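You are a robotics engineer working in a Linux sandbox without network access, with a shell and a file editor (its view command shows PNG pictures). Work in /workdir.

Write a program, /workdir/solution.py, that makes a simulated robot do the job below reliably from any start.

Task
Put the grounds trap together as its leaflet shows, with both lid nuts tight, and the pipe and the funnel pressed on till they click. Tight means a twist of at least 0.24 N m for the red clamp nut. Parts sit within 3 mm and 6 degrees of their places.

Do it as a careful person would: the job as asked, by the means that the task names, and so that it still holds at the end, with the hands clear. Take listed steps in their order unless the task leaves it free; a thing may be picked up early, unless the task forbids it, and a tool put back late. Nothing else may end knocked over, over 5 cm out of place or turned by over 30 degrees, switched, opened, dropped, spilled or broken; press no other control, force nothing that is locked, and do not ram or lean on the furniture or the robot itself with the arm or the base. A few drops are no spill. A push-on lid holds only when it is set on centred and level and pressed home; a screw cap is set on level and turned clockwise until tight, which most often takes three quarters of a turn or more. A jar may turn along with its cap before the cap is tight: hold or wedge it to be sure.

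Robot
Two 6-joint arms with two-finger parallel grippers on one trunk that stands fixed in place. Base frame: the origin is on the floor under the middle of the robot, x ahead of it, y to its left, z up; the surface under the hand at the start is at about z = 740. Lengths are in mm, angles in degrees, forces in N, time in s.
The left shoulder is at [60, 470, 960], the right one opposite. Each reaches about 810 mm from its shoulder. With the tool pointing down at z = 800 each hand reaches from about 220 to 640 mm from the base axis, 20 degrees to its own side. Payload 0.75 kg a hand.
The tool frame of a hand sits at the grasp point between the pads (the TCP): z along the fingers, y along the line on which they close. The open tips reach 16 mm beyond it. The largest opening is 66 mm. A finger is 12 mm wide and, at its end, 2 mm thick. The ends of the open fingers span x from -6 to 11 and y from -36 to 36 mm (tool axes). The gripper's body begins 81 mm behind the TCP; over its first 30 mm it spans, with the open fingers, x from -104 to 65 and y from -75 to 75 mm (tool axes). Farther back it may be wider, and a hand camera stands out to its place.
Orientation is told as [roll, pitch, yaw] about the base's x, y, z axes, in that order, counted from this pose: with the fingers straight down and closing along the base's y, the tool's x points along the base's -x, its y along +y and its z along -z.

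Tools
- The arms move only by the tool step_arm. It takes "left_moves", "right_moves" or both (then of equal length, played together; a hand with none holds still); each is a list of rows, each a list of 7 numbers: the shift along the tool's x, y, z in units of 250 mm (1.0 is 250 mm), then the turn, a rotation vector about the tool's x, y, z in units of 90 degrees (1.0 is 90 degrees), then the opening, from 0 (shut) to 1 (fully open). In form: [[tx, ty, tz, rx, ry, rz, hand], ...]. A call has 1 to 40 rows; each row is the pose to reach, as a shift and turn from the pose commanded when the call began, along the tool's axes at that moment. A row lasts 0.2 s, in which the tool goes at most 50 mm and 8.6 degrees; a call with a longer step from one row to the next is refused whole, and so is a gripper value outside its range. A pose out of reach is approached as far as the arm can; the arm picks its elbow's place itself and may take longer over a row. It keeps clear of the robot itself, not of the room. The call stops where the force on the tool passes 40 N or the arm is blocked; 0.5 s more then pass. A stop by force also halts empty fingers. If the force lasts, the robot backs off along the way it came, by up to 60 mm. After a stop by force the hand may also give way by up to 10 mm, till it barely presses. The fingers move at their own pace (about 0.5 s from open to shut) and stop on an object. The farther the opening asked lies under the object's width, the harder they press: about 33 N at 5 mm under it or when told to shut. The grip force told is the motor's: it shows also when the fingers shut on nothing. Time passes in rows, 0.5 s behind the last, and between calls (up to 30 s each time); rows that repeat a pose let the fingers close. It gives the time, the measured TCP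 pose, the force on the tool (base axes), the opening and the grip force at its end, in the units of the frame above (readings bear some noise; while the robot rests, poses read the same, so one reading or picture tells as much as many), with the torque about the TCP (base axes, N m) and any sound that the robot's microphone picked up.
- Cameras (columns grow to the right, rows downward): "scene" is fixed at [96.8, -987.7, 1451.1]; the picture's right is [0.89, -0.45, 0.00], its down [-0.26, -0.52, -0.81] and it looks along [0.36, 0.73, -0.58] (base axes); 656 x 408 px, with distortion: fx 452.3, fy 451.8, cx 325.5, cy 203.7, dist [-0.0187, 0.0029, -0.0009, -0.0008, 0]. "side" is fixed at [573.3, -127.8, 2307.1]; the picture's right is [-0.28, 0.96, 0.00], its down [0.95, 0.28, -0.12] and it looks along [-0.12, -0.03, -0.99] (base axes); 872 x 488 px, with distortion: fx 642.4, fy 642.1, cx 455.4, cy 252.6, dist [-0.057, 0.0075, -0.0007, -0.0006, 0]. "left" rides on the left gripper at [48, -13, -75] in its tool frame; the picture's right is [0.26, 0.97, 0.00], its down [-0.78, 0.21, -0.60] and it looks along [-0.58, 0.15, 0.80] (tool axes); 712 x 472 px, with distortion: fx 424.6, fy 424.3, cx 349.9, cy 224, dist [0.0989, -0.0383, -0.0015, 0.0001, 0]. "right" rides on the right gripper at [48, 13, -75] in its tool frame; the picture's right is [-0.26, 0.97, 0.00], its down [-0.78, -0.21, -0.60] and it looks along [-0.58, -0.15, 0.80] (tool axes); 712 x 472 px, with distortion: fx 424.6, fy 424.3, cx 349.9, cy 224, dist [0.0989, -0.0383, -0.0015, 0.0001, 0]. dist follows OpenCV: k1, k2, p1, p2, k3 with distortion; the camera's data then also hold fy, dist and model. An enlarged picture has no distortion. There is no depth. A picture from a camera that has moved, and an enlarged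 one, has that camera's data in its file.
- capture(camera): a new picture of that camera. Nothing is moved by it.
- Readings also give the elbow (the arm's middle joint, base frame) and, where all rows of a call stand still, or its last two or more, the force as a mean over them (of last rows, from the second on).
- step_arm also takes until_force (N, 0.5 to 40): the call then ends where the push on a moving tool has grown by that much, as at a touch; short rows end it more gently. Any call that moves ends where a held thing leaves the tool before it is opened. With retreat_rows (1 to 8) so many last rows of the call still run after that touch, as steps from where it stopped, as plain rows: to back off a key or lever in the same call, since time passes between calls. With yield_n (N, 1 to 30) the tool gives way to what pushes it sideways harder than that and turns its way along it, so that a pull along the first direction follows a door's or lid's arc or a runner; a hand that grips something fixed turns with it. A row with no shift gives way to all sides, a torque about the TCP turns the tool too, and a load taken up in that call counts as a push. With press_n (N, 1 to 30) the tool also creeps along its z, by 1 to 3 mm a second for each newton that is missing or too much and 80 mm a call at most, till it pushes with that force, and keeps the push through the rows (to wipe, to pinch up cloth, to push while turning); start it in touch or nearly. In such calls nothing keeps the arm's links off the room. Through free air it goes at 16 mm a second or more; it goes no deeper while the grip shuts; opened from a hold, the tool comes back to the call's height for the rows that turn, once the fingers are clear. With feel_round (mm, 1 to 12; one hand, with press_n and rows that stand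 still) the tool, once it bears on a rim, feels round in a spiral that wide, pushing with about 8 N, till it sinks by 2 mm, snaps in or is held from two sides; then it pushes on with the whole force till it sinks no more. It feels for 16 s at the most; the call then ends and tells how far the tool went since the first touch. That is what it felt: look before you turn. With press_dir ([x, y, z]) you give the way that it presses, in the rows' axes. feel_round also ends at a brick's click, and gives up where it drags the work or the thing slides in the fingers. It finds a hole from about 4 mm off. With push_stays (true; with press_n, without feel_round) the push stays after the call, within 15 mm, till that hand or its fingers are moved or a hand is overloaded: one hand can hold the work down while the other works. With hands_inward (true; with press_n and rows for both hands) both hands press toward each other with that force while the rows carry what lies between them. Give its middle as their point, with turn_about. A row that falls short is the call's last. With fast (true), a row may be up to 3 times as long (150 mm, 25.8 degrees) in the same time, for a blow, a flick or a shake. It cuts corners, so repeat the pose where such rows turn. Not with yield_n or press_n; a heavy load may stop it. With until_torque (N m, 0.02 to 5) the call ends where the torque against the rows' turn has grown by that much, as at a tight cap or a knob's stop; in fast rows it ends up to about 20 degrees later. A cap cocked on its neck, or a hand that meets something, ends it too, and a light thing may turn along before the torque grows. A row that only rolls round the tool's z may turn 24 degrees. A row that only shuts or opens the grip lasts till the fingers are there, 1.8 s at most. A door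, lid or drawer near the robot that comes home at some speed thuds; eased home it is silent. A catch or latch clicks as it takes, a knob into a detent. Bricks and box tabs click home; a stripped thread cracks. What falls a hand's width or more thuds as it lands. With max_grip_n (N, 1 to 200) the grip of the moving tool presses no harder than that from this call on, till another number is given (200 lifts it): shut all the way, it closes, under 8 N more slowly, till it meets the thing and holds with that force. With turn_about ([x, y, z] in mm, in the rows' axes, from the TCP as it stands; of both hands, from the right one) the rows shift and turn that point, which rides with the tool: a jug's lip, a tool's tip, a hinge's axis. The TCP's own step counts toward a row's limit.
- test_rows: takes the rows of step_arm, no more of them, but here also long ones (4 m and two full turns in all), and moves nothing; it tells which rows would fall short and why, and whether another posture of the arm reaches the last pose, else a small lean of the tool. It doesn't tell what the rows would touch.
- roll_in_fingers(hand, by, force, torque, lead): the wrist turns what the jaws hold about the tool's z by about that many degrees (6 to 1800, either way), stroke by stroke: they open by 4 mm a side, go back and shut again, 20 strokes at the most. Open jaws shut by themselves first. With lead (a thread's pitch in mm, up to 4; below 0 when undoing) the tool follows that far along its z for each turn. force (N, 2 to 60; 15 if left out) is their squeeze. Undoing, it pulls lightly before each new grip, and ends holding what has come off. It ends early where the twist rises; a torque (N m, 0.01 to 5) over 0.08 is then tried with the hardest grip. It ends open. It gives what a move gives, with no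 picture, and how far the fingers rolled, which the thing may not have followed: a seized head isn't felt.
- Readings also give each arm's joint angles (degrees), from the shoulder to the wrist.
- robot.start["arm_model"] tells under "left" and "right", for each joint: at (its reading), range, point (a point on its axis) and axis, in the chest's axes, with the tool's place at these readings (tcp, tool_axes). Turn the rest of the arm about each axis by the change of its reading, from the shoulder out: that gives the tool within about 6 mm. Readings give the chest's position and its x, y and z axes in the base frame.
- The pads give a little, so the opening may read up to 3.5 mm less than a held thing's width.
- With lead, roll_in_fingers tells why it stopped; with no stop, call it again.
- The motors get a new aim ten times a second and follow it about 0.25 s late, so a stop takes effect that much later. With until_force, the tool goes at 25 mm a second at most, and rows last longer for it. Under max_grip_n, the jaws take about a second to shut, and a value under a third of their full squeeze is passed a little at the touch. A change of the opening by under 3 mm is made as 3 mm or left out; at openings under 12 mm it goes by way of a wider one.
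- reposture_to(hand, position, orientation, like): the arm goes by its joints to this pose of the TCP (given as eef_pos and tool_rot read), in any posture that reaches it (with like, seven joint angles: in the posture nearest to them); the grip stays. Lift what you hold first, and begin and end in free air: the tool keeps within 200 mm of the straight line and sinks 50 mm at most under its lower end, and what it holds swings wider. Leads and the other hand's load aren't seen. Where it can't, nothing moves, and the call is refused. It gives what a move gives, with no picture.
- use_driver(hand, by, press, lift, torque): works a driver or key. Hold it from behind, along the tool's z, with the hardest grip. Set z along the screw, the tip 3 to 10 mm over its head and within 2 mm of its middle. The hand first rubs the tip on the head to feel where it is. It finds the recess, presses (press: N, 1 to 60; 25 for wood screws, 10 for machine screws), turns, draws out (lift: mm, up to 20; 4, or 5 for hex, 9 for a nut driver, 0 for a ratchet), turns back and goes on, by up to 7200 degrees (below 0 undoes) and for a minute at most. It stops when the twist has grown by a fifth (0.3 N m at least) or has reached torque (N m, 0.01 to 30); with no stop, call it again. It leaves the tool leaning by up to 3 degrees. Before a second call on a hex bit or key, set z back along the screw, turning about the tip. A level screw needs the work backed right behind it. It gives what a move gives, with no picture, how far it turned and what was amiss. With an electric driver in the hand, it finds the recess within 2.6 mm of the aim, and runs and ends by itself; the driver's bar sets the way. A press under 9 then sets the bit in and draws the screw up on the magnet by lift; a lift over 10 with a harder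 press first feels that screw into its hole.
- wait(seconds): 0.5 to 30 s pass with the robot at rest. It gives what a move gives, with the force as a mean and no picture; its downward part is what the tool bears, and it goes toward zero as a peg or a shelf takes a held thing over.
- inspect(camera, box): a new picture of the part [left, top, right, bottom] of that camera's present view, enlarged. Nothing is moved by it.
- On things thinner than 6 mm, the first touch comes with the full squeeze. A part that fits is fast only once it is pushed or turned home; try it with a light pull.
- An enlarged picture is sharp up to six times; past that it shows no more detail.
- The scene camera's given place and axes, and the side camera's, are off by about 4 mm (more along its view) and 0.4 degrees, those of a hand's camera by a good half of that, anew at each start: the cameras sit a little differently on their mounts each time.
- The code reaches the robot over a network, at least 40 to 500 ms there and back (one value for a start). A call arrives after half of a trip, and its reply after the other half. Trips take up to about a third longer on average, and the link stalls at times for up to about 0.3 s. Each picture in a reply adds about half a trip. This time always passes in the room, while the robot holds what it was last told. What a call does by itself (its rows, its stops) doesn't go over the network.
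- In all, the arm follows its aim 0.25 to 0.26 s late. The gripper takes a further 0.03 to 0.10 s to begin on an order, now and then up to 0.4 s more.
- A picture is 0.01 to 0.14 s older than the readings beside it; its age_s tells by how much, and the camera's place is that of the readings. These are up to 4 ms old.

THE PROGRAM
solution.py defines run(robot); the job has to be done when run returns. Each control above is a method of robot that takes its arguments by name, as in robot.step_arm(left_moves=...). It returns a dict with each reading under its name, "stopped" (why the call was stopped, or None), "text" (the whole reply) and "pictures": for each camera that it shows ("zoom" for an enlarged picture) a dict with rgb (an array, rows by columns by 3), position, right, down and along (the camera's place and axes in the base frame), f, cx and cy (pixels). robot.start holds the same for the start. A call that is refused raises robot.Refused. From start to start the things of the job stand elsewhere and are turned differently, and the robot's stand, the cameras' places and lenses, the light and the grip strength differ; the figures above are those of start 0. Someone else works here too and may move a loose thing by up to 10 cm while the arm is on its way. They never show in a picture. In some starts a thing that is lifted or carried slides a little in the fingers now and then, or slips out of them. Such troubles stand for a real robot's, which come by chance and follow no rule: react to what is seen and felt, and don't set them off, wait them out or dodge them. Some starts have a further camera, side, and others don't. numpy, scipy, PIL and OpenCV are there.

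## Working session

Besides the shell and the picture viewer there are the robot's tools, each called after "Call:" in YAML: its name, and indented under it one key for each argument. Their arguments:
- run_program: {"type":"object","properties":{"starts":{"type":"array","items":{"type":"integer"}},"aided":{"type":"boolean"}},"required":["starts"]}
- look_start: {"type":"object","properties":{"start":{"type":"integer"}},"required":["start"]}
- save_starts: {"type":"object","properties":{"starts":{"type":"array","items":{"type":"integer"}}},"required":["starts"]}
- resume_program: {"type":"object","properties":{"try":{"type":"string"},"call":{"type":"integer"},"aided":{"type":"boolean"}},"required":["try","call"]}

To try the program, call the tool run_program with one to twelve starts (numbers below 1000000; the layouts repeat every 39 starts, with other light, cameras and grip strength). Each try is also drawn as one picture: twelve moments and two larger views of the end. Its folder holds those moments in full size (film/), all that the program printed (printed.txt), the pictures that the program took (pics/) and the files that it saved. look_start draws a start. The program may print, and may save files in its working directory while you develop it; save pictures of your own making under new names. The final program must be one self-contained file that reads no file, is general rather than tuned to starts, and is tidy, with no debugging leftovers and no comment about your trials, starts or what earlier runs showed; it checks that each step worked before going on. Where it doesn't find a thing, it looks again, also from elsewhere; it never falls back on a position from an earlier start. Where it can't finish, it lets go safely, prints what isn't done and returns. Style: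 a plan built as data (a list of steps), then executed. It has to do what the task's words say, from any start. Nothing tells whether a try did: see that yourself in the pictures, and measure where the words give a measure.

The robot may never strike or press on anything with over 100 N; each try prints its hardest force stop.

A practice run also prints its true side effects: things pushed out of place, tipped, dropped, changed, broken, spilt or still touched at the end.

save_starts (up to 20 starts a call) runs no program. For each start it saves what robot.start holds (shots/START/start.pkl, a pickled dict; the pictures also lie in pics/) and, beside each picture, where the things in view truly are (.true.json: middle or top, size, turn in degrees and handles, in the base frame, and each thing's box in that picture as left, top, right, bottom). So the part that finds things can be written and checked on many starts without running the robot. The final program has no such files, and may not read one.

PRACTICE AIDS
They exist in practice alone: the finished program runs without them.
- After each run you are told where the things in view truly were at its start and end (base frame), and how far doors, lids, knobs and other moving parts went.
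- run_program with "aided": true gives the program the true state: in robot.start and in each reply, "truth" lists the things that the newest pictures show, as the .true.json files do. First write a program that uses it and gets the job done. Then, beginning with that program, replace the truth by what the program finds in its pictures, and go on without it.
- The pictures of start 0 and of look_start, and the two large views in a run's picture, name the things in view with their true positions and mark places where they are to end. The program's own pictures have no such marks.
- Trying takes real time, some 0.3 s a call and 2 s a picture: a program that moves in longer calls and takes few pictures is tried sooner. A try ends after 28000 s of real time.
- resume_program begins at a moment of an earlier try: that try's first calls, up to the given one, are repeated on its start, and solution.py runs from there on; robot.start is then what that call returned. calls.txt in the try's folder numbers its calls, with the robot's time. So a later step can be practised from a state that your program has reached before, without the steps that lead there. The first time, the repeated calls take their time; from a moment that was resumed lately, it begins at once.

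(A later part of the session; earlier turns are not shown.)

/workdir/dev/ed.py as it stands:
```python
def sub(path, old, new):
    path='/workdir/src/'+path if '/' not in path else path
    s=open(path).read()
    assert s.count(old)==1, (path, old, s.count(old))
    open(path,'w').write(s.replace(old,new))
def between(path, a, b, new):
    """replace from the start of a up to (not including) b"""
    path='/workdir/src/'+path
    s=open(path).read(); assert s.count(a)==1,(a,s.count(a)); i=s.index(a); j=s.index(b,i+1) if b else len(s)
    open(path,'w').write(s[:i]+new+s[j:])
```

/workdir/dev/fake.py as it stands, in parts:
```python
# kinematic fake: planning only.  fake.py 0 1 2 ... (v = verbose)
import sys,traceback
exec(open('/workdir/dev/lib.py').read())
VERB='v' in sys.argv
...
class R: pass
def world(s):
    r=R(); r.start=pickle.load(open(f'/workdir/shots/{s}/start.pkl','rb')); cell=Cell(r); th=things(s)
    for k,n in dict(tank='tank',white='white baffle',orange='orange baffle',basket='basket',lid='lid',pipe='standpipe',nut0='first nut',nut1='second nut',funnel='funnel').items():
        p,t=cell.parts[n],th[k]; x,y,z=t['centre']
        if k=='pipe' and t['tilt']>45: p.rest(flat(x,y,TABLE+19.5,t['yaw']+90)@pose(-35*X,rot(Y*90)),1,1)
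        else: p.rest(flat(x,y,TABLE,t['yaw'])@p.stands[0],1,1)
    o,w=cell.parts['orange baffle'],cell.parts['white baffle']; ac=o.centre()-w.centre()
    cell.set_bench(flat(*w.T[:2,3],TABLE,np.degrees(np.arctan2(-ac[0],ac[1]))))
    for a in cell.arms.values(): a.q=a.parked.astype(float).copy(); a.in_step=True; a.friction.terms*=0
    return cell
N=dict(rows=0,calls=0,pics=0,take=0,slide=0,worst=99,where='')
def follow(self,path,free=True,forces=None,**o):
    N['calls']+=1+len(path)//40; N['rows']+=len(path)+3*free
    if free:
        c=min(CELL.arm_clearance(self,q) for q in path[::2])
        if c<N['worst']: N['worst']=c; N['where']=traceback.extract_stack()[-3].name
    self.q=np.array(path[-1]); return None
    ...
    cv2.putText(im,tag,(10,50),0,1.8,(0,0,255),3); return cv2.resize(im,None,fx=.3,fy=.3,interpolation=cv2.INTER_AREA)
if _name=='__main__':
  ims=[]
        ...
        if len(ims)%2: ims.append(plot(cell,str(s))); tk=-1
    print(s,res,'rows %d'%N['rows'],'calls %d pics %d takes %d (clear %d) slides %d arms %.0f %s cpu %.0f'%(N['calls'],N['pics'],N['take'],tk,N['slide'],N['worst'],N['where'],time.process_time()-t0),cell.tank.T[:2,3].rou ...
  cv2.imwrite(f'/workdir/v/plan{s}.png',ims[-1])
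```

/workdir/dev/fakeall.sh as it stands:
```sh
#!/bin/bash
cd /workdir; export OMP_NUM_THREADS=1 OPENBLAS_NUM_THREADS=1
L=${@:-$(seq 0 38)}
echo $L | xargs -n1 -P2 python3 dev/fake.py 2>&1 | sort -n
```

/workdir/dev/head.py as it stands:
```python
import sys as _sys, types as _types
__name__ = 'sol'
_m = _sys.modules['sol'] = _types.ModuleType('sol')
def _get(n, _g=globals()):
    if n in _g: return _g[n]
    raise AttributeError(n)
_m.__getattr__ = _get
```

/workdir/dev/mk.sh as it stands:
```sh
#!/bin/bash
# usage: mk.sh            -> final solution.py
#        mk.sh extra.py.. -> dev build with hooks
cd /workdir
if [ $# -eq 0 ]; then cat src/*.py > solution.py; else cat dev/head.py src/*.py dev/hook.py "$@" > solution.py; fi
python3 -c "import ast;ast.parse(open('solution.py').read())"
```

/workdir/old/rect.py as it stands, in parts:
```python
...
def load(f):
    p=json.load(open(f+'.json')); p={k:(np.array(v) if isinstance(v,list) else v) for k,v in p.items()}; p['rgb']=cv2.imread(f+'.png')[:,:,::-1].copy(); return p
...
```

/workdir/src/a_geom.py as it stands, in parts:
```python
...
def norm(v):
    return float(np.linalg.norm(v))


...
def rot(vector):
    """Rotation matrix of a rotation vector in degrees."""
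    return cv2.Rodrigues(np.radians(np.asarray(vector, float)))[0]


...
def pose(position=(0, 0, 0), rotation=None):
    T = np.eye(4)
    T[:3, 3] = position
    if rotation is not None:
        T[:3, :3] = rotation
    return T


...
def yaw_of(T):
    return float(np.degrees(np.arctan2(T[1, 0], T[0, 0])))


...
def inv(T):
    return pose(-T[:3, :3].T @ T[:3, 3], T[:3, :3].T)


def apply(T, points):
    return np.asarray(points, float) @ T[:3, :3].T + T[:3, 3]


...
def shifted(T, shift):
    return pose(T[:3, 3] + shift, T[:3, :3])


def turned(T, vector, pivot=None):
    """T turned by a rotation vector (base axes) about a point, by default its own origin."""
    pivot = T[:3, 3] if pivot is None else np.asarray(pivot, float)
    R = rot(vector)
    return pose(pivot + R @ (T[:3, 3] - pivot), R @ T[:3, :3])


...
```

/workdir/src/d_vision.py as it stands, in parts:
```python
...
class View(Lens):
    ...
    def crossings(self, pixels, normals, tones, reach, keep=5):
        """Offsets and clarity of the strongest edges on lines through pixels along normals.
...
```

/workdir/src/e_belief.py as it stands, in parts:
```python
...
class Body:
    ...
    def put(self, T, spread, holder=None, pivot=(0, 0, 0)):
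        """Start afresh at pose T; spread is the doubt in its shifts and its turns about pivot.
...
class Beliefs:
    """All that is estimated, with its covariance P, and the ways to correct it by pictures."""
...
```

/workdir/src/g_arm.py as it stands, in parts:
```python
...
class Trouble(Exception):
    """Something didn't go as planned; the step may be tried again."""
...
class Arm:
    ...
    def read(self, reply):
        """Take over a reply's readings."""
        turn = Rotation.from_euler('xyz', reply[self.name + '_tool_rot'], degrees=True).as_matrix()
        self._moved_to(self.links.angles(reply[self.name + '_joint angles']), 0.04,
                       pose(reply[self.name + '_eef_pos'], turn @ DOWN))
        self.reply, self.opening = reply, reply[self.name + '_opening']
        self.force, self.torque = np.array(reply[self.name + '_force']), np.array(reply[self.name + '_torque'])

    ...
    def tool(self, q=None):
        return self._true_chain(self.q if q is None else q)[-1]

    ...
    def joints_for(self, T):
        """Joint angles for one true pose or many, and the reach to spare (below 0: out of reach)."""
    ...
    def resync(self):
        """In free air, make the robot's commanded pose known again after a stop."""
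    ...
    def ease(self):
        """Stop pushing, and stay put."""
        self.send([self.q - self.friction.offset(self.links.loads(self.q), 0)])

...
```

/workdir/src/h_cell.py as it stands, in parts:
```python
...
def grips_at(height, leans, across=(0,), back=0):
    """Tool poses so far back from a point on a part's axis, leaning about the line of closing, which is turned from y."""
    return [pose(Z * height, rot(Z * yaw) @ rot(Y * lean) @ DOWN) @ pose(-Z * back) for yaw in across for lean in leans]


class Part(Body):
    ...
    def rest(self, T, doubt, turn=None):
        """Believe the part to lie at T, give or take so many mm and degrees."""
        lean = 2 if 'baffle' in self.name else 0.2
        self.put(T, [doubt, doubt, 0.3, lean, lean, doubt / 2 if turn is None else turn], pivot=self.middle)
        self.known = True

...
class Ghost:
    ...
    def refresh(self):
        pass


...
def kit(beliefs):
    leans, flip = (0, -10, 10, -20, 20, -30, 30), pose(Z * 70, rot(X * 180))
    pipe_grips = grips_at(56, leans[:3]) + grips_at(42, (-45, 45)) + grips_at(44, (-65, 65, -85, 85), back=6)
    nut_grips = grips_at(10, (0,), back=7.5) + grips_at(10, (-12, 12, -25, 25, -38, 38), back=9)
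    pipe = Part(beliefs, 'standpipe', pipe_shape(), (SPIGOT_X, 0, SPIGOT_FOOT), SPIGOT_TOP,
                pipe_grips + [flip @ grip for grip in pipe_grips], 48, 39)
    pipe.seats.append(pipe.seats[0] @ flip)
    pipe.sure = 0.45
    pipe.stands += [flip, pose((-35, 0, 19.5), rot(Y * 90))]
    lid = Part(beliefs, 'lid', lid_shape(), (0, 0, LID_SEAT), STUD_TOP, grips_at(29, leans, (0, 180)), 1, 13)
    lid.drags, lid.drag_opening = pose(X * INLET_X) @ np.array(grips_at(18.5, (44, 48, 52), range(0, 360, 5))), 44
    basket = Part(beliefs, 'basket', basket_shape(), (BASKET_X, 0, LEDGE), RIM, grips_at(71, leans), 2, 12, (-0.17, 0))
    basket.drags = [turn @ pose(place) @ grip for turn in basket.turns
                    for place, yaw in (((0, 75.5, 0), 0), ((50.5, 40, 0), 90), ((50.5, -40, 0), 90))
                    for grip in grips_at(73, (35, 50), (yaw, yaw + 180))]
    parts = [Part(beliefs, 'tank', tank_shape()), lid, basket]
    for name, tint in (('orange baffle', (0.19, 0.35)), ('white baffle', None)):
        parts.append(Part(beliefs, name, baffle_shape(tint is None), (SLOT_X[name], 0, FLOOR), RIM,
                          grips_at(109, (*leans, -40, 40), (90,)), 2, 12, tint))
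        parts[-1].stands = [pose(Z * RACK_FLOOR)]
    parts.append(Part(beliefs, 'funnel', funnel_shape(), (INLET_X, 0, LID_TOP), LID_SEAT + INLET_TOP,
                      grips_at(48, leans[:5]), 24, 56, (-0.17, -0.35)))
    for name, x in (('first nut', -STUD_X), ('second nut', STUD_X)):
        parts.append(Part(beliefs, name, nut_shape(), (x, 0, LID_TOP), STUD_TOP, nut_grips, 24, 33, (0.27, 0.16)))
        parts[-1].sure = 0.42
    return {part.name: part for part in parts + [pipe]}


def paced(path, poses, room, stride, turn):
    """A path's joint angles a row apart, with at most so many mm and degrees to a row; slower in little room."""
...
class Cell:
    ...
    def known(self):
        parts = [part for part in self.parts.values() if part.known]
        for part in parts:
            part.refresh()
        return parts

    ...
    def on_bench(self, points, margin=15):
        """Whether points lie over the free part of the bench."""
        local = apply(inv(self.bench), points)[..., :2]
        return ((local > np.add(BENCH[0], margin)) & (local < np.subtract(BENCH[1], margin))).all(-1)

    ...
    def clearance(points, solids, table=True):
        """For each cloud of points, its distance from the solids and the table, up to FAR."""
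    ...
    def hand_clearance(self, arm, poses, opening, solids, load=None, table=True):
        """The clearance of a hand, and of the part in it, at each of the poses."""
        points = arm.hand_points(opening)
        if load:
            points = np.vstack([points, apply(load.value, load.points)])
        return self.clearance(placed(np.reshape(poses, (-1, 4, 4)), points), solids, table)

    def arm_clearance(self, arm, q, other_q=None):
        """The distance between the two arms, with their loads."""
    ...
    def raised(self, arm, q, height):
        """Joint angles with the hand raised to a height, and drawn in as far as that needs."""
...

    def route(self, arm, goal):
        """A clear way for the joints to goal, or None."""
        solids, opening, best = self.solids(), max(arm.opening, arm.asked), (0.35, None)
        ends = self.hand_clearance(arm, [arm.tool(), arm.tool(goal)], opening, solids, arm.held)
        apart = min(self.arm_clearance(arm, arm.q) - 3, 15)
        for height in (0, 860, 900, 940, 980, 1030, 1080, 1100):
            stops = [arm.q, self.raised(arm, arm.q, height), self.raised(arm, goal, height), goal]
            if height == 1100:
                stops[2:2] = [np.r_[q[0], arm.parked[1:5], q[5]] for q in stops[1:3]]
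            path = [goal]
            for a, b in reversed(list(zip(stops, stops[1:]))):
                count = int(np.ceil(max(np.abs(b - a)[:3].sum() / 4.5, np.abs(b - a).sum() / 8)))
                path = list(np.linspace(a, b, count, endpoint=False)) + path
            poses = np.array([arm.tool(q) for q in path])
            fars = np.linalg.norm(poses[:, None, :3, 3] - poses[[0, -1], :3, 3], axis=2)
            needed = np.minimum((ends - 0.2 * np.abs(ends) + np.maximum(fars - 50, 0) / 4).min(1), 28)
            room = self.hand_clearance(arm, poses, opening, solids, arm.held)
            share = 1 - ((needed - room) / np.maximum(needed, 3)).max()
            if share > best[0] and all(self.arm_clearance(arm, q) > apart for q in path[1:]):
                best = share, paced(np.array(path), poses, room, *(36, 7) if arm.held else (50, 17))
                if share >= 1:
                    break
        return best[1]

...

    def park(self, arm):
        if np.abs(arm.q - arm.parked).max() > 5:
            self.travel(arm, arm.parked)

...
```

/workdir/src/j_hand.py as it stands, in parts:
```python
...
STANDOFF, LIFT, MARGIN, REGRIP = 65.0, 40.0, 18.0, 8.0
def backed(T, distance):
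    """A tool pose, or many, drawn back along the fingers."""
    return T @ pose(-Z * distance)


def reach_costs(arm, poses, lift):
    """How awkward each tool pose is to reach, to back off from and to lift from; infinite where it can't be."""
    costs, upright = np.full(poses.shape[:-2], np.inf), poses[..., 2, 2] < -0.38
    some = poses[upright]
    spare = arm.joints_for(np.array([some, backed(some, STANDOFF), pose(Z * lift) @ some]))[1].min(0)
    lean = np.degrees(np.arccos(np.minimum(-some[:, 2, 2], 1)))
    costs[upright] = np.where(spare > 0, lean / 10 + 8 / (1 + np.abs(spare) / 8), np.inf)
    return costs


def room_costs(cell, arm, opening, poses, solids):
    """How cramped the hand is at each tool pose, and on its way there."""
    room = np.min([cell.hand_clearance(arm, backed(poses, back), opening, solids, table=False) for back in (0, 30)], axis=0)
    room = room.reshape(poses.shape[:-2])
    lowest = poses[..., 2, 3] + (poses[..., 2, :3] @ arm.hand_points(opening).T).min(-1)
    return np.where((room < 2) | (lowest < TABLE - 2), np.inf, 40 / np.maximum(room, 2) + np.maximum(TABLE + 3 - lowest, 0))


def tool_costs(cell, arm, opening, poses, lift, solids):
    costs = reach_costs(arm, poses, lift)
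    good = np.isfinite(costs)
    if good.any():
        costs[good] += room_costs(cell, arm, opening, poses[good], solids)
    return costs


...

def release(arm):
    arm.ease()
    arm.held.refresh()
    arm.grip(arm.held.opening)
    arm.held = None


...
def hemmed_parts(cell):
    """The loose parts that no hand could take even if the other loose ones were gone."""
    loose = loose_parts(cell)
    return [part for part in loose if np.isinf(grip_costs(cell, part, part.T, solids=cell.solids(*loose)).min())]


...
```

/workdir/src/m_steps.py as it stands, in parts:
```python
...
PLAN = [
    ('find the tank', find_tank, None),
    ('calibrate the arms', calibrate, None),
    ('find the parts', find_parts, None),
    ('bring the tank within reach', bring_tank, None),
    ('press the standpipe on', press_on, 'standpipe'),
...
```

```bash
cd /workdir && cp -r src old/src_1830 && cat > /tmp/e.py <<'E'
import sys; sys.path.insert(0,'dev')
from ed import *
between('h_cell.py',"    def route(self, arm, goal):","    def park(self, arm):",'''    def crossings(self, arm, start, goal):
        """Stops between two sets of joint angles: none, then ever higher ones, then by way of the parked posture."""
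        for height in (0, 860, 900, 940, 980, 1030, 1080):
            stops = [self.raised(arm, q, height) for q in (start, goal)]
            yield stops
        yield [stops[0], *(np.r_[q[0], arm.parked[1:5], q[5]] for q in stops), stops[1]]

    def route(self, arm, goal, detours=0):
        """A clear way for the joints to goal, or None. If all plain ways are tight, sidesteps are tried at both ends."""
        solids, opening, tips = self.solids(), max(arm.opening, arm.asked), np.array([arm.tool(), arm.tool(goal)])
        ends = self.hand_clearance(arm, tips, opening, solids, arm.held)
        apart = min(self.arm_clearance(arm, arm.q) - 3, 15)

        def survey(stops, least):
            """The share of the room it needs that a way has, and its rows, if that is more than least."""
            path = stops[-1:]
            for a, b in reversed(list(zip(stops, stops[1:]))):
                count = int(np.ceil(max(np.abs(b - a)[:3].sum() / 4.5, np.abs(b - a).sum() / 8)))
                path = list(np.linspace(a, b, count, endpoint=False)) + path
            poses = np.array([arm.tool(q) for q in path])
            fars = np.linalg.norm(poses[:, None, :3, 3] - tips[:, :3, 3], axis=2)
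            needed = np.minimum((ends - 0.2 * np.abs(ends) + np.maximum(fars - 50, 0) / 4).min(1), 28)
            room = self.hand_clearance(arm, poses, opening, solids, arm.held)
            share = 1 - ((needed - room) / np.maximum(needed, 3)).max()
            if share > least and all(self.arm_clearance(arm, q) > apart for q in path[1:]):
                return share, paced(np.array(path), poses, room, *(36, 7) if arm.held else (50, 17))
            return None

        best = 0.35, None
        for stops in self.crossings(arm, arm.q, goal):
            best = survey([arm.q, *stops, goal], best[0]) or best
            if best[0] >= 1:
                break
        dice, sides = np.random.default_rng(0), ([[arm.q]], [[goal]])
        for count in range(detours):
            if best[0] > 0.7:
                break
            branches = sides[count % 2]
            branch = branches[dice.integers(len(branches))]
            step = branch[-1] + dice.normal(0, (6, 6, 6, 10, 10, 8))
            if arm.joints_for(arm.tool(step))[1] > 0 and survey([branch[-1], step], max(best[0], 0.6)):
                branches.append(branch + [step])
                out, back = (side[-1] if side is branches or count % 4 > 1 else side[0] for side in sides)
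                stops = list(self.crossings(arm, out[-1], back[-1]))[dice.choice((0, 4, 5, 7))]
                best = survey(out + stops + back[::-1], best[0]) or best
        return best[1]

    def travel(self, arm, goal, room=90):
        """Take an arm to joint angles by a clear way; the other arm makes room if it has to."""
        if goal is not arm.parked and self.arm_clearance(arm, goal) < room:
            self.park(arm.other)
        arm.resync()
        if goal is not arm.parked and room and not self.route(arm, goal):
            self.park(arm.other)
        path = self.route(arm, goal, 300)
        if path is None:
            raise Trouble(f'no clear way for the {arm.name} arm')
        stopped = arm.follow(path, fast=not arm.held)
        if stopped:
            raise Trouble(f'the {arm.name} arm was stopped: {stopped}')

''')
sub('j_hand.py',"""def release(arm):
    arm.ease()
""","""def release(arm):
    if norm(arm.force) > 5:
        arm.ease()
""")
sub('j_hand.py',"""    costs[upright] = np.where(spare > 0, lean / 10 + 8 / (1 + np.abs(spare) / 8), np.inf)
""","""    costs[upright] = lean / 10 + np.select([spare > 0, spare > -18], [8 / (1 + np.abs(spare) / 8), 40 - spare], np.inf)
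""")
sub('j_hand.py','''def room_costs(cell, arm, opening, poses, solids):
    """How cramped the hand is at each tool pose, and on its way there."""
    room = np.min([cell.hand_clearance(arm, backed(poses, back), opening, solids, table=False) for back in (0, 30)], axis=0)
    room = room.reshape(poses.shape[:-2])
''','''def room_costs(cell, arm, opening, poses, solids):
    """How cramped the hand is at each tool pose, on its way there, and on its way up from there."""
    around = np.array([poses, backed(poses, 30), pose(Z * LIFT) @ poses])
    room = cell.hand_clearance(arm, around, opening, solids, table=False).reshape(around.shape[:-2]).min(0)
''')
sub('h_cell.py',"grips_at(18.5, (44, 48, 52), range(0, 360, 5))","grips_at(18.5, (40, 44, 48, 52), range(0, 360, 5))")
E
cat dev/ed.py; python3 /tmp/e.py && cat > /tmp/r5.py <<'E'
exec(open('/workdir/dev/lib.py').read())
log,_=pickle.load(open('/workdir/runs/035_start55/log.pkl','rb'))
for n,k,T in ((63,67,None),(76,81,pose((470,550,810),rot(X*180))),(122,127,pose((505,550,740))),(135,139,pose((505,550,740)))):
    cell,views,bodies,screens=pickle.load(open(f'/workdir/runs/035_start55/look/{n:03d}.pkl','rb'))
    arm=cell.arms['left']
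    r=[l for l in log if l[0]==k][0][3]; rg=[l for l in log if l[0]==k-1][0][3]
    arm.read(rg); part=cell.parts['standpipe']; part.refresh()
    part.put(inv(arm.tool())@part.T,[1]*6,holder=arm); arm.held=part; arm.asked=0
    arm.read(r); part.refresh()
    if T is None: T=pose((365,60,759.5),rot(Y*90))
    poses = T @ part.turns @ inv(part.value)
    c=tool_costs(cell, arm, part.opening, poses, LIFT, cell.solids())
    goal=arm.joints_for(shifted(poses[c.argmin()], Z * LIFT))[0]
    t0=time.process_time(); p=cell.route(arm,goal,300)
    print(n,'cpu %.1f'%(time.process_time()-t0),p and len(p), p and cell.hand_clearance(arm,[arm.tool(q) for q in p],arm.opening,cell.solids(),part).round())
    if p: print(np.array([arm.tool(q)[:3,3] for q in p[::5]]).round().tolist())
E
timeout 200 python3 /tmp/r5.py
```

```text
def sub(path, old, new):
    path='/workdir/src/'+path if '/' not in path else path
    s=open(path).read()
    assert s.count(old)==1, (path, old, s.count(old))
    open(path,'w').write(s.replace(old,new))
def between(path, a, b, new):
    """replace from the start of a up to (not including) b"""
    path='/workdir/src/'+path
    s=open(path).read(); assert s.count(a)==1,(a,s.count(a)); i=s.index(a); j=s.index(b,i+1) if b else len(s)
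    open(path,'w').write(s[:i]+new+s[j:])
63 cpu 0.3 33 [19. 18. 17. 17. 17. 17. 19. 19. 18. 17. 16. 16. 17. 20. 24. 27. 30. 33. 35. 38. 40. 40. 40. 40. 40. 39. 39. 40. 40. 40. 40. 31. 26.]
[[349.0, 113.0, 803.0], [357.0, 97.0, 800.0], [365.0, 79.0, 799.0], [371.0, 60.0, 801.0], [376.0, 36.0, 805.0], [378.0, 3.0, 814.0], [378.0, 47.0, 813.0]]
76 cpu 0.4 60 [21. 28. 35. 40. 40. 40. 40. 40. 40. 40. 40. 40. 40. 40. 40. 40. 40. 40. 40. 40. 40. 40. 40. 40. 40. 40. 40. 40. 40. 40. 40. 40. 40. 40. 40. 40. 40. 40. 40. 40. 40. 40. 40. 40. 40. 40. 40.
 40. 40. 40. 40. 40. 40. 25. 29. 33. 37. 32. 23. 18.]
[[348.0, 111.0, 809.0], [351.0, 57.0, 932.0], [322.0, 94.0, 1099.0], [232.0, 201.0, 1197.0], [166.0, 312.0, 1205.0], [235.0, 395.0, 1204.0], [248.0, 501.0, 1204.0], [237.0, 588.0, 1198.0], [394.0, 601.0, 1146.0], [510.0, 625.0, 1063.0], [520.0, 632.0, 888.0], [493.0, 592.0, 814.0]]
122 cpu 0.5 59 [18. 26. 30. 38. 40. 40. 40. 40. 40. 40. 40. 40. 40. 40. 40. 40. 40. 40. 40. 40. 40. 40. 40. 40. 40. 40. 40. 40. 40. 40. 40. 40. 40. 40. 40. 40. 40. 40. 40. 40. 40. 40. 40. 40. 40. 40. 40.
 40. 40. 40. 40. 40. 40. 28. 31. 35. 39. 40. 40.]
[[360.0, 115.0, 809.0], [362.0, 62.0, 917.0], [338.0, 92.0, 1088.0], [244.0, 192.0, 1192.0], [156.0, 306.0, 1205.0], [232.0, 389.0, 1204.0], [248.0, 501.0, 1204.0], [250.0, 588.0, 1197.0], [418.0, 604.0, 1147.0], [543.0, 634.0, 1061.0], [552.0, 641.0, 885.0], [526.0, 596.0, 815.0]]
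135 cpu 0.4 59 [22. 27. 30. 36. 40. 40. 40. 40. 40. 40. 40. 40. 40. 40. 40. 40. 40. 40. 40. 40. 40. 40. 40. 40. 40. 40. 40. 40. 40. 40. 40. 40. 40. 40. 40. 40. 40. 40. 40. 40. 40. 40. 40. 40. 40. 40. 40.
 40. 40. 40. 40. 40. 33. 30. 33. 36. 40. 40. 38.]
[[350.0, 106.0, 810.0], [348.0, 56.0, 919.0], [320.0, 94.0, 1089.0], [227.0, 199.0, 1191.0], [162.0, 309.0, 1205.0], [235.0, 395.0, 1204.0], [247.0, 507.0, 1204.0], [253.0, 591.0, 1195.0], [418.0, 607.0, 1142.0], [533.0, 637.0, 1050.0], [538.0, 641.0, 873.0], [511.0, 591.0, 819.0]]
```

```bash
cd /workdir && python3 - <<'E'
s=open('dev/fake.py').read()
s=s.replace("""    return cell
N=dict""","""    seed=int(os.environ.get('SEED',0))
    if seed:
        g=np.random.default_rng(seed*100+s)
        for a in cell.arms.values():
            a.errors.value=a.errors.value.copy(); a.errors.value[:6]=g.normal(0,[.9,.45,.6,2.2,1.8,2]); a.errors.value[6:12]=g.normal(0,[0,.25,.2,.1,.1,0])
        for p in cell.known():
            if 'baffle' not in p.name: p.rest(shifted(p.T,np.r_[g.normal(0,2.5,2),0]),1,1)
        if seed>=10:
            cell.known(); p=cell.parts[g.choice(['lid','basket','standpipe','first nut','second nut','funnel'])]
            for _ in range(200):
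                a=g.uniform(0,6.3); T=shifted(turned(p.T,Z*g.uniform(-20,20)),g.uniform(40,100)*np.array([np.cos(a),np.sin(a),0]))
                pts=apply(T,p.points)
                if cell.on_bench(pts,5).all() and cell.clearance(pts,cell.solids(p),table=False)>8 and min(norm((T[:3,3]-a.links.shoulder)[:2]) for a in cell.arms.values())<650:
                    p.rest(T,1,1); N['moved']=p.name; break
    return cell
N=dict""").replace("import sys,traceback","import sys,traceback,os").replace("'maxcost %.0f'%max(","N.get('moved',''),'maxcost %.0f'%max(")
open('dev/fake.py','w').write(s)
E
for sd in 1 2 3; do (SEED=$sd OMP_NUM_THREADS=1 timeout 280 python3 dev/fake.py 16 2>&1 | cut -c1-200 | tail -3) & done; OMP_NUM_THREADS=1 timeout 280 python3 dev/fake.py 38 | cut -c1-200; wait
```

```text
16 ok rows 1909 calls 185 pics 65 takes 11 (clear 3) slides 3 arms 38 move cpu 41 [351. 123.] 47  maxcost 14
16 ok rows 1874 calls 185 pics 65 takes 11 (clear 3) slides 3 arms 17 take cpu 41 [348. 123.] 47  maxcost 16
16 ok rows 1886 calls 185 pics 65 takes 11 (clear 3) slides 3 arms 38 move cpu 44 [350. 122.] 47  maxcost 14
38 ok rows 1804 calls 184 pics 64 takes 12 (clear 4) slides 2 arms 19 watch cpu 44 [342.  -6.] 52  maxcost 22
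```

```bash
cd /workdir && cat > /tmp/r6.py <<'E'
import sys
cp=sys.argv[1]; sys.argv=['x','v']
src=open('/workdir/dev/fake.py').read()
exec(src.replace("if _name=='__main__':","if 0:"))
CELL=cell=pickle.load(open(cp,'rb'))
fresh=kit(Beliefs())
for n,p in cell.parts.items(): p.drags,p.rooms=fresh[n].drags,{}
cell.robot=R()
for a in cell.arms.values(): a.robot=cell.robot; a.in_step=True
print([p.name for p in hemmed_parts(cell)], cell.lid.T[:2,3],yaw_of(cell.lid.T))
for row in PLAN[3:int(os.environ.get('UPTO',4))]:
    print(row[0]); globals()[row[1].__name__](cell,*[cell.parts[row[2]]] if row[2] else [])
print(cell.lid.T[:2,3],yaw_of(cell.lid.T))
E
timeout 280 python3 /tmp/r6.py runs/035_start55/cp_054.pkl 2>&1 | cut -c1-180 | tail -22
```

```text
['lid'] [ 707.86 -184.44] 113.16200311480986
bring the tank within reach
    slid lid right [-85.    0.   18.5] [0. 0. 0.] 25 miss [-0. -0. -0. -0.  0.  0.] F [ 0.8 -0.8 -0.8] -1.0
    chart [475.  274.3] 36 stay 142.8 best 84.8 goal [361.13 122.69] 55 (array([383.03, 156.32]), '38')
    stopover standpipe [366.66  38.45 759.38] (array([505., 550., 775.]), array([0., 0., 1.]))
    grasp standpipe left 5 47 miss [-0.01  0.01 -0.01  0.    0.   -0.  ] open 38 cost 14.1
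    put down False [-0. -0. -2. -0.  0.  0.] F [-0.9 -0.1 -1.7]
    stopover funnel [266.68  97.24 765.07] (array([260., 445., 765.]), array([0., 0., 1.]))
    grasp funnel left 0 12 miss [-0.    0.01 -0.01  0.    0.   -0.  ] open 55 cost 4.4
    put down False [-0.01  0.   -2.    0.    0.   -0.  ] F [-0.9 -0.1 -1.7]
    stopover first nut [437.67 -13.28 747.73] (array([425. , 610. , 747.7]), array([0., 0., 1.]))
    grasp first nut left 2 10 miss [-0.    0.   -0.01  0.    0.   -0.  ] open 32 cost 8.1
    put down False [-0.01 -0.   -2.   -0.    0.    0.  ] F [-0.9 -0.1 -1.7]
    slid tank left [139.  42. 112.] [-10.63  -2.85   0.  ] 31 miss [-0.01  0.   -0.01  0.    0.   -0.  ] F [-0.9 -0.1 -1.7] -1.0
    chart [383.02 156.32] 38 stay 99.3 best 31.8 goal [350.55 112.06] 45 (array([359.41, 114.7 ]), '53')
    slid tank left [-139.   42.  112.] [-10.63  -2.85   0.  ] 16 miss [-0.    0.01 -0.01  0.    0.   -0.  ] F [-0.9 -0.1 -1.7] -1.0
    chart [359.41 114.71] 53 stay 30.5 best 31.0 goal [350.55 112.06] 45 None
[ 557.86 -214.44] 73.16200311480988
```

```bash
cd /workdir && cp /tmp/r6.py dev/fakecp.py && dev/mk.sh /dev/null && (SEED=11 nohup dev/fakeall.sh > /tmp/fakeall.txt 2>&1 &)
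```

```text
(no output)
```

Call:
run_program:
  starts: [94]
  aided: true

```text
start 94: the program ran to its end; ended at 1313 s after 496 calls; force stops 0; side effects: none; picture: runs/036_start94/film.png
truly, at the start (base frame, mm): grounds trap tank middle [478.0, 276.0, 813.0], turned 36.0 degrees; white baffle middle [335.0, 330.0, 811.0], turned -45.0 degrees; orange baffle middle [295.0, 370.0, 811.0], turned -45.0 degrees; strainer basket middle [399.0, 500.0, 780.0], turned 35.0 degrees; trap lid middle [703.0, -184.0, 758.0], turned 113.0 degrees; white standpipe middle [367.0, 40.0, 759.0], turned 48.0 degrees; red clamp nut middle [440.0, -11.0, 748.0], turned -138.0 degrees; red clamp nut middle [446.0, -94.0, 748.0], turned -83.0 degrees; blue inlet funnel middle [270.0, 99.0, 765.0], turned -165.0 degrees
truly, at the end (base frame, mm): grounds trap tank middle [354.0, 117.0, 813.0], turned 44.0 degrees; white baffle middle [343.0, 106.0, 806.0], turned 44.0 degrees; orange baffle middle [391.0, 151.0, 807.0], turned 45.0 degrees; strainer basket middle [296.0, 61.0, 820.0], turned -136.0 degrees; trap lid middle [354.0, 118.0, 888.0], turned 44.0 degrees; white standpipe middle [425.0, 186.0, 819.0], turned 143.0 degrees; red clamp nut middle [466.0, 226.0, 883.0], turned 136.0 degrees; red clamp nut middle [243.0, 8.0, 883.0], turned 132.0 degrees; blue inlet funnel middle [293.0, 58.0, 900.0], turned 1.0 degrees
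truly, parts that move: brown mailer left inner wall turns from 90 (shut) to 0 (open) degrees: 0 at the start, 0 to 0 on the way, 0 at the end; brown mailer left wall top turns from 90 (shut) to 0 (open) degrees: 0 at the start, 0 to 0 on the way, 0 at the end; brown mailer left outer wall turns from 90 (shut) to 0 (open) degrees: -0 at the start, -0 to -0 on the way, -0 at the end; brown mailer left front ear turns from 90 (shut) to 0 (open) degrees: -0 at the start, -0 to -0 on the way, -0 at the end; brown mailer left back ear turns from 90 (shut) to 0 (open) degrees: 0 at the start, 0 to 0 on the way, 0 at the end
the standpipe did not click
the left arm was stopped: out of reach
The grounds trap is put together.
```

```bash
cd /workdir && awk '{print}' /tmp/fakeall.txt | cut -c1-170 | awk '{ if ($2!="ok" || $NF>30) print }'; wc -l /tmp/fakeall.txt; cut -c1-190 runs/036_start94/dbg.txt | grep -v -e '  try ' -e ' look ' -e straddle | head -150
```

```text
34 FAIL tighten the first nut: the first nut cannot be brought into a good grip rows 1021 calls 101 pics 37 takes 7 (clear 2) slides 1 arms 37 watch cpu 33 [328.  70.] -1
39 /tmp/fakeall.txt
[0] == checkpoint step (<function find_tank at 0x7f2ca49087c0>, None) t=0 pics 0
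[9] == checkpoint step (<function calibrate at 0x7f2ca4908860>, None) t=30 pics 2
[27] == checkpoint step (<function find_parts at 0x7f2ca4908900>, None) t=86 pics 8
[44] == checkpoint step (<function bring_tank at 0x7f2ca4908720>, None) t=124 pics 19
[51] slid lid right [-85.    0.   18.5] [0. 0. 0.] 25 miss [ 1.1 -1.6 -0.9 -0.2 -0.1 -0.1] F [4.4 0.9 0.3] 24.6
[56] chart [474.3 274. ] 36 stay 142.6 best 86.3 goal [361.1 122.8] 55 (array([382.2, 156.1]), '38')
[56] stopover standpipe [365.6  37.4 759.4] (array([470., 550., 775.]), array([0., 0., 1.]))
[65] grasp standpipe left 5 47 miss [ 0.8 -1.1  1.1 -0.3 -0.  -0.2] open 37.4 cost 16.2
[70] put down True [ 1.2  0.2  0.3  0.1 -0.3 -0.1] F [0.3 1.6 1.4]
[73] stopover funnel [265.8  97.  765.1] (array([260., 445., 765.]), array([0., 0., 1.]))
[78] grasp funnel left 0 12 miss [0.2 0.2 0.4 0.  0.  0.1] open 53.3 cost 4.4
[83] put down True [-0.9  0.3  0.8  0.   0.4 -0.3] F [-1.1  1.2  6.6]
[87] stopover first nut [437.  -14.7 747.7] (array([525. , 535. , 747.7]), array([0., 0., 1.]))
[93] grasp first nut left 2 10 miss [ 0.6  0.1 -0.3  0.1 -0.1  0.1] open 31.9 cost 8.2
[98] put down True [-1.4 -0.4  2.  -0.1  0.4  0. ] F [2.1 1.3 4.3]
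[108] slid tank left [139.  42. 112.] [-10.6  -2.8   0. ] 31 miss [28.5 57.3 -0.9  1.1 -0.4  3. ] F [-2.2 -1.2  0.2] 2.9
[114] chart [415.4 210.2] 41 stay 111.1 best 35.3 goal [350.5 112.2] 45 (array([350.6, 109.6]), '43')
[121] slid tank left [139.  42. 112.] [-10.6  -2.8   0. ] 25 miss [13.7 26.3 -2.   0.8 -0.4  2.5] F [11.4 18.7 -7.2] 3.0
[127] chart [351.5 114.2] 44 stay 32.0 best 31.8 goal [350.5 112.2] 45 None
[127] == checkpoint step (<function press_on at 0x7f2ca4909300>, 'standpipe') t=372 pics 28
[132] grasp standpipe left 0 41 miss [-0.5 -0.5  0.4 -0.1 -0.1 -0.1] open 37.8 cost 4.7
[133] == checkpoint holding standpipe t=392 pics 29
[140] lined up change 0.7 miss [ 1.4 -0.2  1.4] [ 0.1  0.5 -0.1] doubt [0.27, 0.23, 0.27, 0.18, 0.2, 0.64]
[142] lined up change 0.1 miss [ 1.5 -0.3  1.7] [ 0.1  0.5 -0.1] doubt [0.2, 0.17, 0.2, 0.13, 0.14, 0.64]
[145] aimed [ 0.9 -0.4  0.2  0.7  1.  -0.5]
[146] lowered standpipe [-0.2 -0.4 -1.5  0.1  0.3  0.1] F [-0.8  0.9  1.7] TRUE [99.   1.7 79. ] yaw -120.0 tilt 180.0
[153] pushed in grip False TRUE [99.7 -0.4 79. ] yaw -120.0 tilt 180.0
[161] tips [ 0.2 -0.1  0.3  0.1 -0.  -0.1] [ 0.7 -0.2  3.9] 22.4
[170] pushed False [ 0.2  0.3  0.5 -0.   0.1  0.1] [-0.6  0.8  3.1] 22.0
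[173] pressed False TRUE [99.7 -0.4 79. ] yaw -120.0 tilt 180.0
[173] TROUBLE Trouble('the standpipe did not click') 
[173] stopover standpipe [422.5 183.7 818.9] (array([540. , 445. , 759.5]), array([0., 1., 0.]))
[180] grasp standpipe left 3 0 miss [-0.3  0.2  0.8 -0.   0.1  0.2] open 37.8 cost 20.1
[184] put down False [ 1.3  0.7 -0.6  0.1 -0.4  0. ] F [-5.8 -0.8  4. ]
[193] grasp standpipe left 12 45 miss [ 0.4 -0.9 -0.5 -0.   0.   0.1] open 37.3 cost 17.1
[194] == checkpoint holding standpipe t=542 pics 35
[200] lined up change 0.5 miss [1.  0.4 3.8] [-0.5 -0.1  0. ] doubt [0.25, 0.61, 0.5, 0.37, 0.26, 0.66]
[203] lined up change 0.1 miss [1.3 0.1 0.3] [-0.1 -0.2  0.1] doubt [0.2, 0.55, 0.47, 0.28, 0.18, 0.65]
[205] aimed [ 0.4 -0.1 -0.1 -0.   0.   0.4]
[206] lowered standpipe [ 0.3 -0.4 -0.3  0.1 -0.3 -0.2] F [-0.1 -0.6  6.5] TRUE [99.7  1.  80. ] yaw 99.0 tilt 1.0
[213] pushed in grip True TRUE [99.7  1.  79. ] yaw 99.0 tilt 0.0
[215] pressed True TRUE [99.7  1.  79. ] yaw 99.0 tilt 0.0
[215] == checkpoint step (<function set_in at 0x7f2ca49091c0>, 'white baffle') t=590 pics 39
[223] grasp white baffle left 0 0 miss [ 0.5 -0.7  0.  -0.  -0.1 -0.1] open 12.2 cost 3.9
[224] == checkpoint holding white baffle t=618 pics 40
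[229] lined up change 7.0 miss [-0.3 -1.   4. ] [-1.6  3.7  0.2] doubt [0.24, 0.33, 0.4, 0.14, 0.15, 0.14]
[232] lined up change 0.3 miss [ 0.5 -0.1  1. ] [ 0. -0. -0.] doubt [0.18, 0.27, 0.33, 0.1, 0.11, 0.1]
[235] aimed [ 0.8 -0.6  0.3  0.6  0.4 -0.2]
[238] lowered white baffle [ 0.4 -0.4  0.8 -0.1  0.   0.2] F [-2.1  0.5  0.4] TRUE [-14.9   0.4  67. ] yaw 0.0 tilt 1.0
[244] confirm white baffle [ 0.6 -0.6 -0.5] [0.7 0.  0.2] TRUE [-14.9   0.4  66. ] yaw 0.0 tilt 0.0
[244] == checkpoint step (<function set_in at 0x7f2ca49091c0>, 'orange baffle') t=665 pics 46
[252] grasp orange baffle left 0 0 miss [-0.7  0.3 -0.3  0.2  0.   0.1] open 12.1 cost 6.5
[253] == checkpoint holding orange baffle t=693 pics 47
[258] lined up change 2.8 miss [0.  0.8 2. ] [ 1.1 -1.1 -0.1] doubt [0.25, 0.39, 0.44, 0.16, 0.15, 0.15]
[261] lined up change 0.2 miss [-0.9 -0.1  0.2] [ 0.   0.1 -0.2] doubt [0.19, 0.3, 0.35, 0.12, 0.11, 0.11]
[266] aimed [ 0.4 -0.5  0.3  0.5  0.5 -0.1]
[269] lowered orange baffle [ 1.6 -0.6 -0.6 -0.2 -0.4  0. ] F [-1.   0.4  4.9] TRUE [50.9 -0.5 67. ] yaw 0.0 tilt 0.0
[276] confirm orange baffle [-0.2  0.1 -0.5] [ 0.7 -0.1  0.5] TRUE [50.2  0.2 67. ] yaw 0.0 tilt 0.0
[276] == checkpoint step (<function set_in at 0x7f2ca49091c0>, 'basket') t=745 pics 53
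[281] grasp basket left 0 0 miss [-0.5 -0.3  0.  -0.1 -0.   0.1] open 12.3 cost 3.0
[282] == checkpoint holding basket t=762 pics 54
[289] lined up change 0.6 miss [-0.2  1.2  2.2] [-0. -0.  0.] doubt [0.3, 0.41, 0.4, 0.17, 0.13, 0.12]
[291] lined up change 0.1 miss [-0.2  1.   2.5] [-0.1 -0.   0. ] doubt [0.23, 0.33, 0.34, 0.12, 0.1, 0.09]
[294] aimed [ 0.1 -1.   0.2  0.3  0.3  0.1]
[300] lowered basket [ 0.4 -1.   0.3 -0.3 -0.  -0. ] F [-0.4  0.3  0.4] TRUE [-80.6   0.   80. ] yaw -180.0 tilt 0.0
[306] confirm basket [ 1.6 -0.4 -0.1] [-0.1  0.  -0. ] TRUE [-80.6   1.4  80. ] yaw -180.0 tilt 0.0
[306] == checkpoint step (<function set_in at 0x7f2ca49091c0>, 'lid') t=818 pics 60
[313] grasp lid right 13 0 miss [ 0.5 -1.  -1.7 -0.2  0.1 -0.4] open 13.7 cost 12.5
[314] == checkpoint holding lid t=838 pics 61
[322] lined up change 3.3 miss [-0.3 -0.1 -7. ] [-0.2 -0.5  0.3] doubt [0.62, 0.46, 0.51, 0.13, 0.12, 0.15]
[325] lined up change 0.3 miss [ 0.5 -1.5 -3.4] [-0.3  0.2  0.1] doubt [0.52, 0.39, 0.46, 0.11, 0.1, 0.12]
[331] aimed [ 1.8 -0.6  0.3 -0.5 -0.  -0.4]
[332] lowered lid [ 1.3 -2.1  9.9 -1.3  0.5 -0.4] F [-1.7 -4.2 -3.8] TRUE [ -1.4  -2.9 157. ] yaw 0.0 tilt 3.0
[333] felt lid [ 0.1  2.6 -1.1 -0.4 -0.6  0.5] F [-0.7 -2.6 -1.8] ['the right tool went since the first touch: [-3.1, 3.6, -10.1]', 'stopped in row 2 (right hand): it sank and bears again, o
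[339] confirm lid [ 0.8  1.7 -0. ] [-0.3 -0.5  0.2] TRUE [ -0.    1.4 148. ] yaw 0.0 tilt 0.0
[339] == checkpoint step (<function screw_on at 0x7f2ca49094e0>, 'first nut') t=906 pics 67
[347] grasp first nut left 0 3 miss [ 0.6  0.3  0.3  0.1 -0.1  0.1] open 32.8 cost 11.0
[348] == checkpoint holding first nut t=933 pics 68
[355] lined up change 1.6 miss [ 0.6 -1.9  2. ] [-1.  -0.8 -0.2] doubt [0.29, 0.34, 0.31, 0.49, 0.55, 0.64]
[358] lined up change 0.1 miss [-1.   0.6 -1.6] [0.4 0.1 0.1] doubt [0.22, 0.26, 0.24, 0.36, 0.46, 0.64]
[360] aimed [ 0.3 -0.6  0.2  0.4  0.5  0.1]
[361] lowered first nut [ 2.5 -2.1  7.2  0.  -0.1  0. ] F [-1.1  1.   3.1] TRUE [155.6   1.3 150. ] yaw 102.0 tilt 0.0 TRUE [ -81.1 -215.     8. ] yaw -127.0 tilt 0.0
[363] nut seen [ 2.  -1.2  7.3]
[364] first turn -148 165 [ 2.4 -1.7  5.6] F [-3.1  1.3  8.4] [0.11, -0.07, 0.05] [] TRUE [156.3   0.6 149. ] yaw 148.0 tilt 0.0 TRUE [ -81.1 -215.     8. ] yaw -127.0 tilt 0.0
[366] == checkpoint nut on stud t=975 pics 74
[371] stroke t989 165 32.6 F [ 4.7 -4.4 -0.1] [0.0, -0.03, 0.03] [] TRUE [155.6   1.3 148. ] yaw 169.0 tilt 0.0 TRUE [ -81.1 -215.     8. ] yaw -127.0 tilt 0.0
[373] stroke t999 164 32.4 F [-1.2  2.2  0.2] [-0.11, -0.07, 0.06] [] TRUE [155.6   1.3 147. ] yaw -161.0 tilt 0.0 TRUE [ -81.1 -215.     8. ] yaw -127.0 tilt 0.0
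[375] stroke t1009 164 32.4 F [2.1 0.  2.2] [0.01, 0.13, 0.06] [] TRUE [155.6   1.3 146. ] yaw -130.0 tilt 0.0 TRUE [ -81.1 -215.     8. ] yaw -127.0 tilt 0.0
[377] stroke t1018 164 32.4 F [ 2.8 -0.4 -0.5] [-0.03, -0.04, 0.05] [] TRUE [155.6   1.3 145. ] yaw -100.0 tilt 0.0 TRUE [ -81.1 -215.     8. ] yaw -127.0 tilt 0.0
[379] stroke t1028 165 32.4 F [-0.4  1.2 -0.6] [0.07, -0.11, 0.02] [] TRUE [155.6  -1.4 144. ] yaw -72.0 tilt 0.0 TRUE [ -84.9 -213.5    8. ] yaw -128.0 tilt 0.0
[381] stroke t1037 34 32.8 F [-0.7  1.6  1.7] [0.07, 0.06, -0.07] ['stopped in row 12 (left hand): the torque grew by the amount asked; the commanded pose is now the measured one'] TRUE [155
[386] stroke t1051 -149 32.0 F [ 1.  -0.9  0.6] [0.06, 0.11, 0.01] ['stopped in row 18 (left hand): the torque grew by the amount asked; the commanded pose is now the measured one'] TRUE [15
[392] confirm first nut [-0.7 -0.5 -0.4] [0.1 0.1 0. ] TRUE [155.6  -1.4 143. ] yaw 91.0 tilt 0.0 TRUE [ -84.9 -213.5    8. ] yaw -128.0 tilt 0.0
[392] == checkpoint step (<function screw_on at 0x7f2ca49094e0>, 'second nut') t=1058 pics 76
[400] grasp second nut right 0 0 miss [-0.9  1.8 -2.9  0.1  0.   0.2] open 32.2 cost 8.9
[401] == checkpoint holding second nut t=1080 pics 77
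[407] lined up change 0.8 miss [-0.2 -1.1  2. ] [-0.6  0.6 -0.1] doubt [0.38, 0.34, 0.66, 0.49, 0.49, 0.64]
[409] lined up change 0.1 miss [-0.1 -1.1  2.2] [-0.7  0.6 -0.1] doubt [0.29, 0.25, 0.57, 0.39, 0.39, 0.64]
[413] aimed [ 0.7  0.4  0.3 -1.1  0.4  0.4]
[414] lowered second nut [ 1.7 -0.1  6.6  0.7 -0.5 -0.4] F [1.5 3.7 3.7] TRUE [155.6  -1.4 143. ] yaw 91.0 tilt 0.0 TRUE [-156.3    0.7  150. ] yaw 98.0 tilt 0.0
[416] nut seen [ 1.3 -1.   6.4]
[417] first turn -157 165 [1.6 0.4 4.8] F [-2.  -4.7  8.8] [-0.23, -0.09, 0.03] [] TRUE [155.6  -1.4 143. ] yaw 91.0 tilt 0.0 TRUE [-156.3    0.7  149. ] yaw 140.0 tilt 0.0
[419] == checkpoint nut on stud t=1122 pics 83
[427] stroke t1141 165 32.6 F [-0.9  0.3  0.7] [0.05, -0.03, 0.02] [] TRUE [155.6  -1.4 143. ] yaw 91.0 tilt 0.0 TRUE [-156.3    0.7  148. ] yaw 172.0 tilt 0.0
[429] stroke t1151 164 32.6 F [1.4 0.6 0. ] [-0.11, 0.0, 0.06] [] TRUE [155.6  -1.4 143. ] yaw 91.0 tilt 0.0 TRUE [-156.3    0.7  147. ] yaw -157.0 tilt 0.0
[431] stroke t1160 165 32.5 F [0.7 0.2 0. ] [0.03, -0.07, 0.04] [] TRUE [155.6  -1.4 143. ] yaw 91.0 tilt 0.0 TRUE [-156.3    0.7  146. ] yaw -127.0 tilt 0.0
[433] stroke t1170 165 32.5 F [ 1.4  0.9 -0.9] [-0.08, -0.03, 0.03] [] TRUE [155.6  -1.4 143. ] yaw 91.0 tilt 0.0 TRUE [-156.3    0.7  145. ] yaw -97.0 tilt 0.0
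[435] stroke t1179 164 32.5 F [ 0.6 -0.3  0.4] [0.12, -0.02, 0.0] [] TRUE [155.6  -1.4 143. ] yaw 91.0 tilt 0.0 TRUE [-156.3    0.7  144. ] yaw -66.0 tilt 0.0
[437] stroke t1188 42 33.4 F [-1.2 -3.5 -0.5] [0.04, 0.02, -0.09] ['stopped in row 13 (right hand): the torque grew by the amount asked; the commanded pose is now the measured one'] TRUE [15
[444] stroke t1202 -163 32.6 F [ 1.   1.8 -0.1] [-0.24, -0.13, -0.02] ['stopped in row 6 (right hand): the torque grew by the amount asked; the commanded pose is now the measured one'] TRUE 
[450] confirm second nut [-0.9  0.6 -0.3] [-0.1  0.1  0. ] TRUE [156.3   0.6 143. ] yaw 92.0 tilt 0.0 TRUE [-155.6   -1.3  143. ] yaw 88.0 tilt 0.0
[450] == checkpoint step (<function press_on at 0x7f2ca4909300>, 'funnel') t=1210 pics 85
[454] TROUBLE Trouble('the left arm was stopped: out of reach') 
[461] grasp funnel left 0 3 miss [ 1.  -1.6 -0.1 -0.2  0.  -0.3] open 54.9 cost 4.3
[462] == checkpoint holding funnel t=1239 pics 87
[469] lined up change 0.2 miss [-0.1 -0.4  4. ] [-0.1 -0.4  0.1] doubt [0.24, 0.25, 0.22, 0.24, 0.22, 0.63]
[472] lined up change 0.2 miss [-0.   0.5  0.4] [-0.1 -0.1  0. ] doubt [0.18, 0.19, 0.17, 0.17, 0.16, 0.63]
[473] aimed [ 0.3 -0.7  0.1  0.3  0.1 -0. ]
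[474] lowered funnel [-0.1 -1.1  1.   0.  -0.   0.1] F [-0.1  1.1  3.4] TRUE [-84.9  -0.1 161. ] yaw -45.0 tilt 0.0
[481] pushed in grip False TRUE [-84.9  -0.1 161. ] yaw -45.0 tilt 0.0
[487] tips [ 0.4 -0.2 -2.4 -0.1  0.1 -0.1] [-0.1 -0.1  2.8] 38.1
[491] pushed True [-0.3  0.6 -3.9  0.3  0.5  0.3] [ 0.8 -2.4 -2.4] 38.0
[494] pressed True TRUE [-84.9  -0.1 160. ] yaw -43.0 tilt 0.0
[494] == checkpoint step (<function withdraw at 0x7f2ca4909580>, None) t=1304 pics 91
[496] END t=1313 pics 91 cpu 122
```

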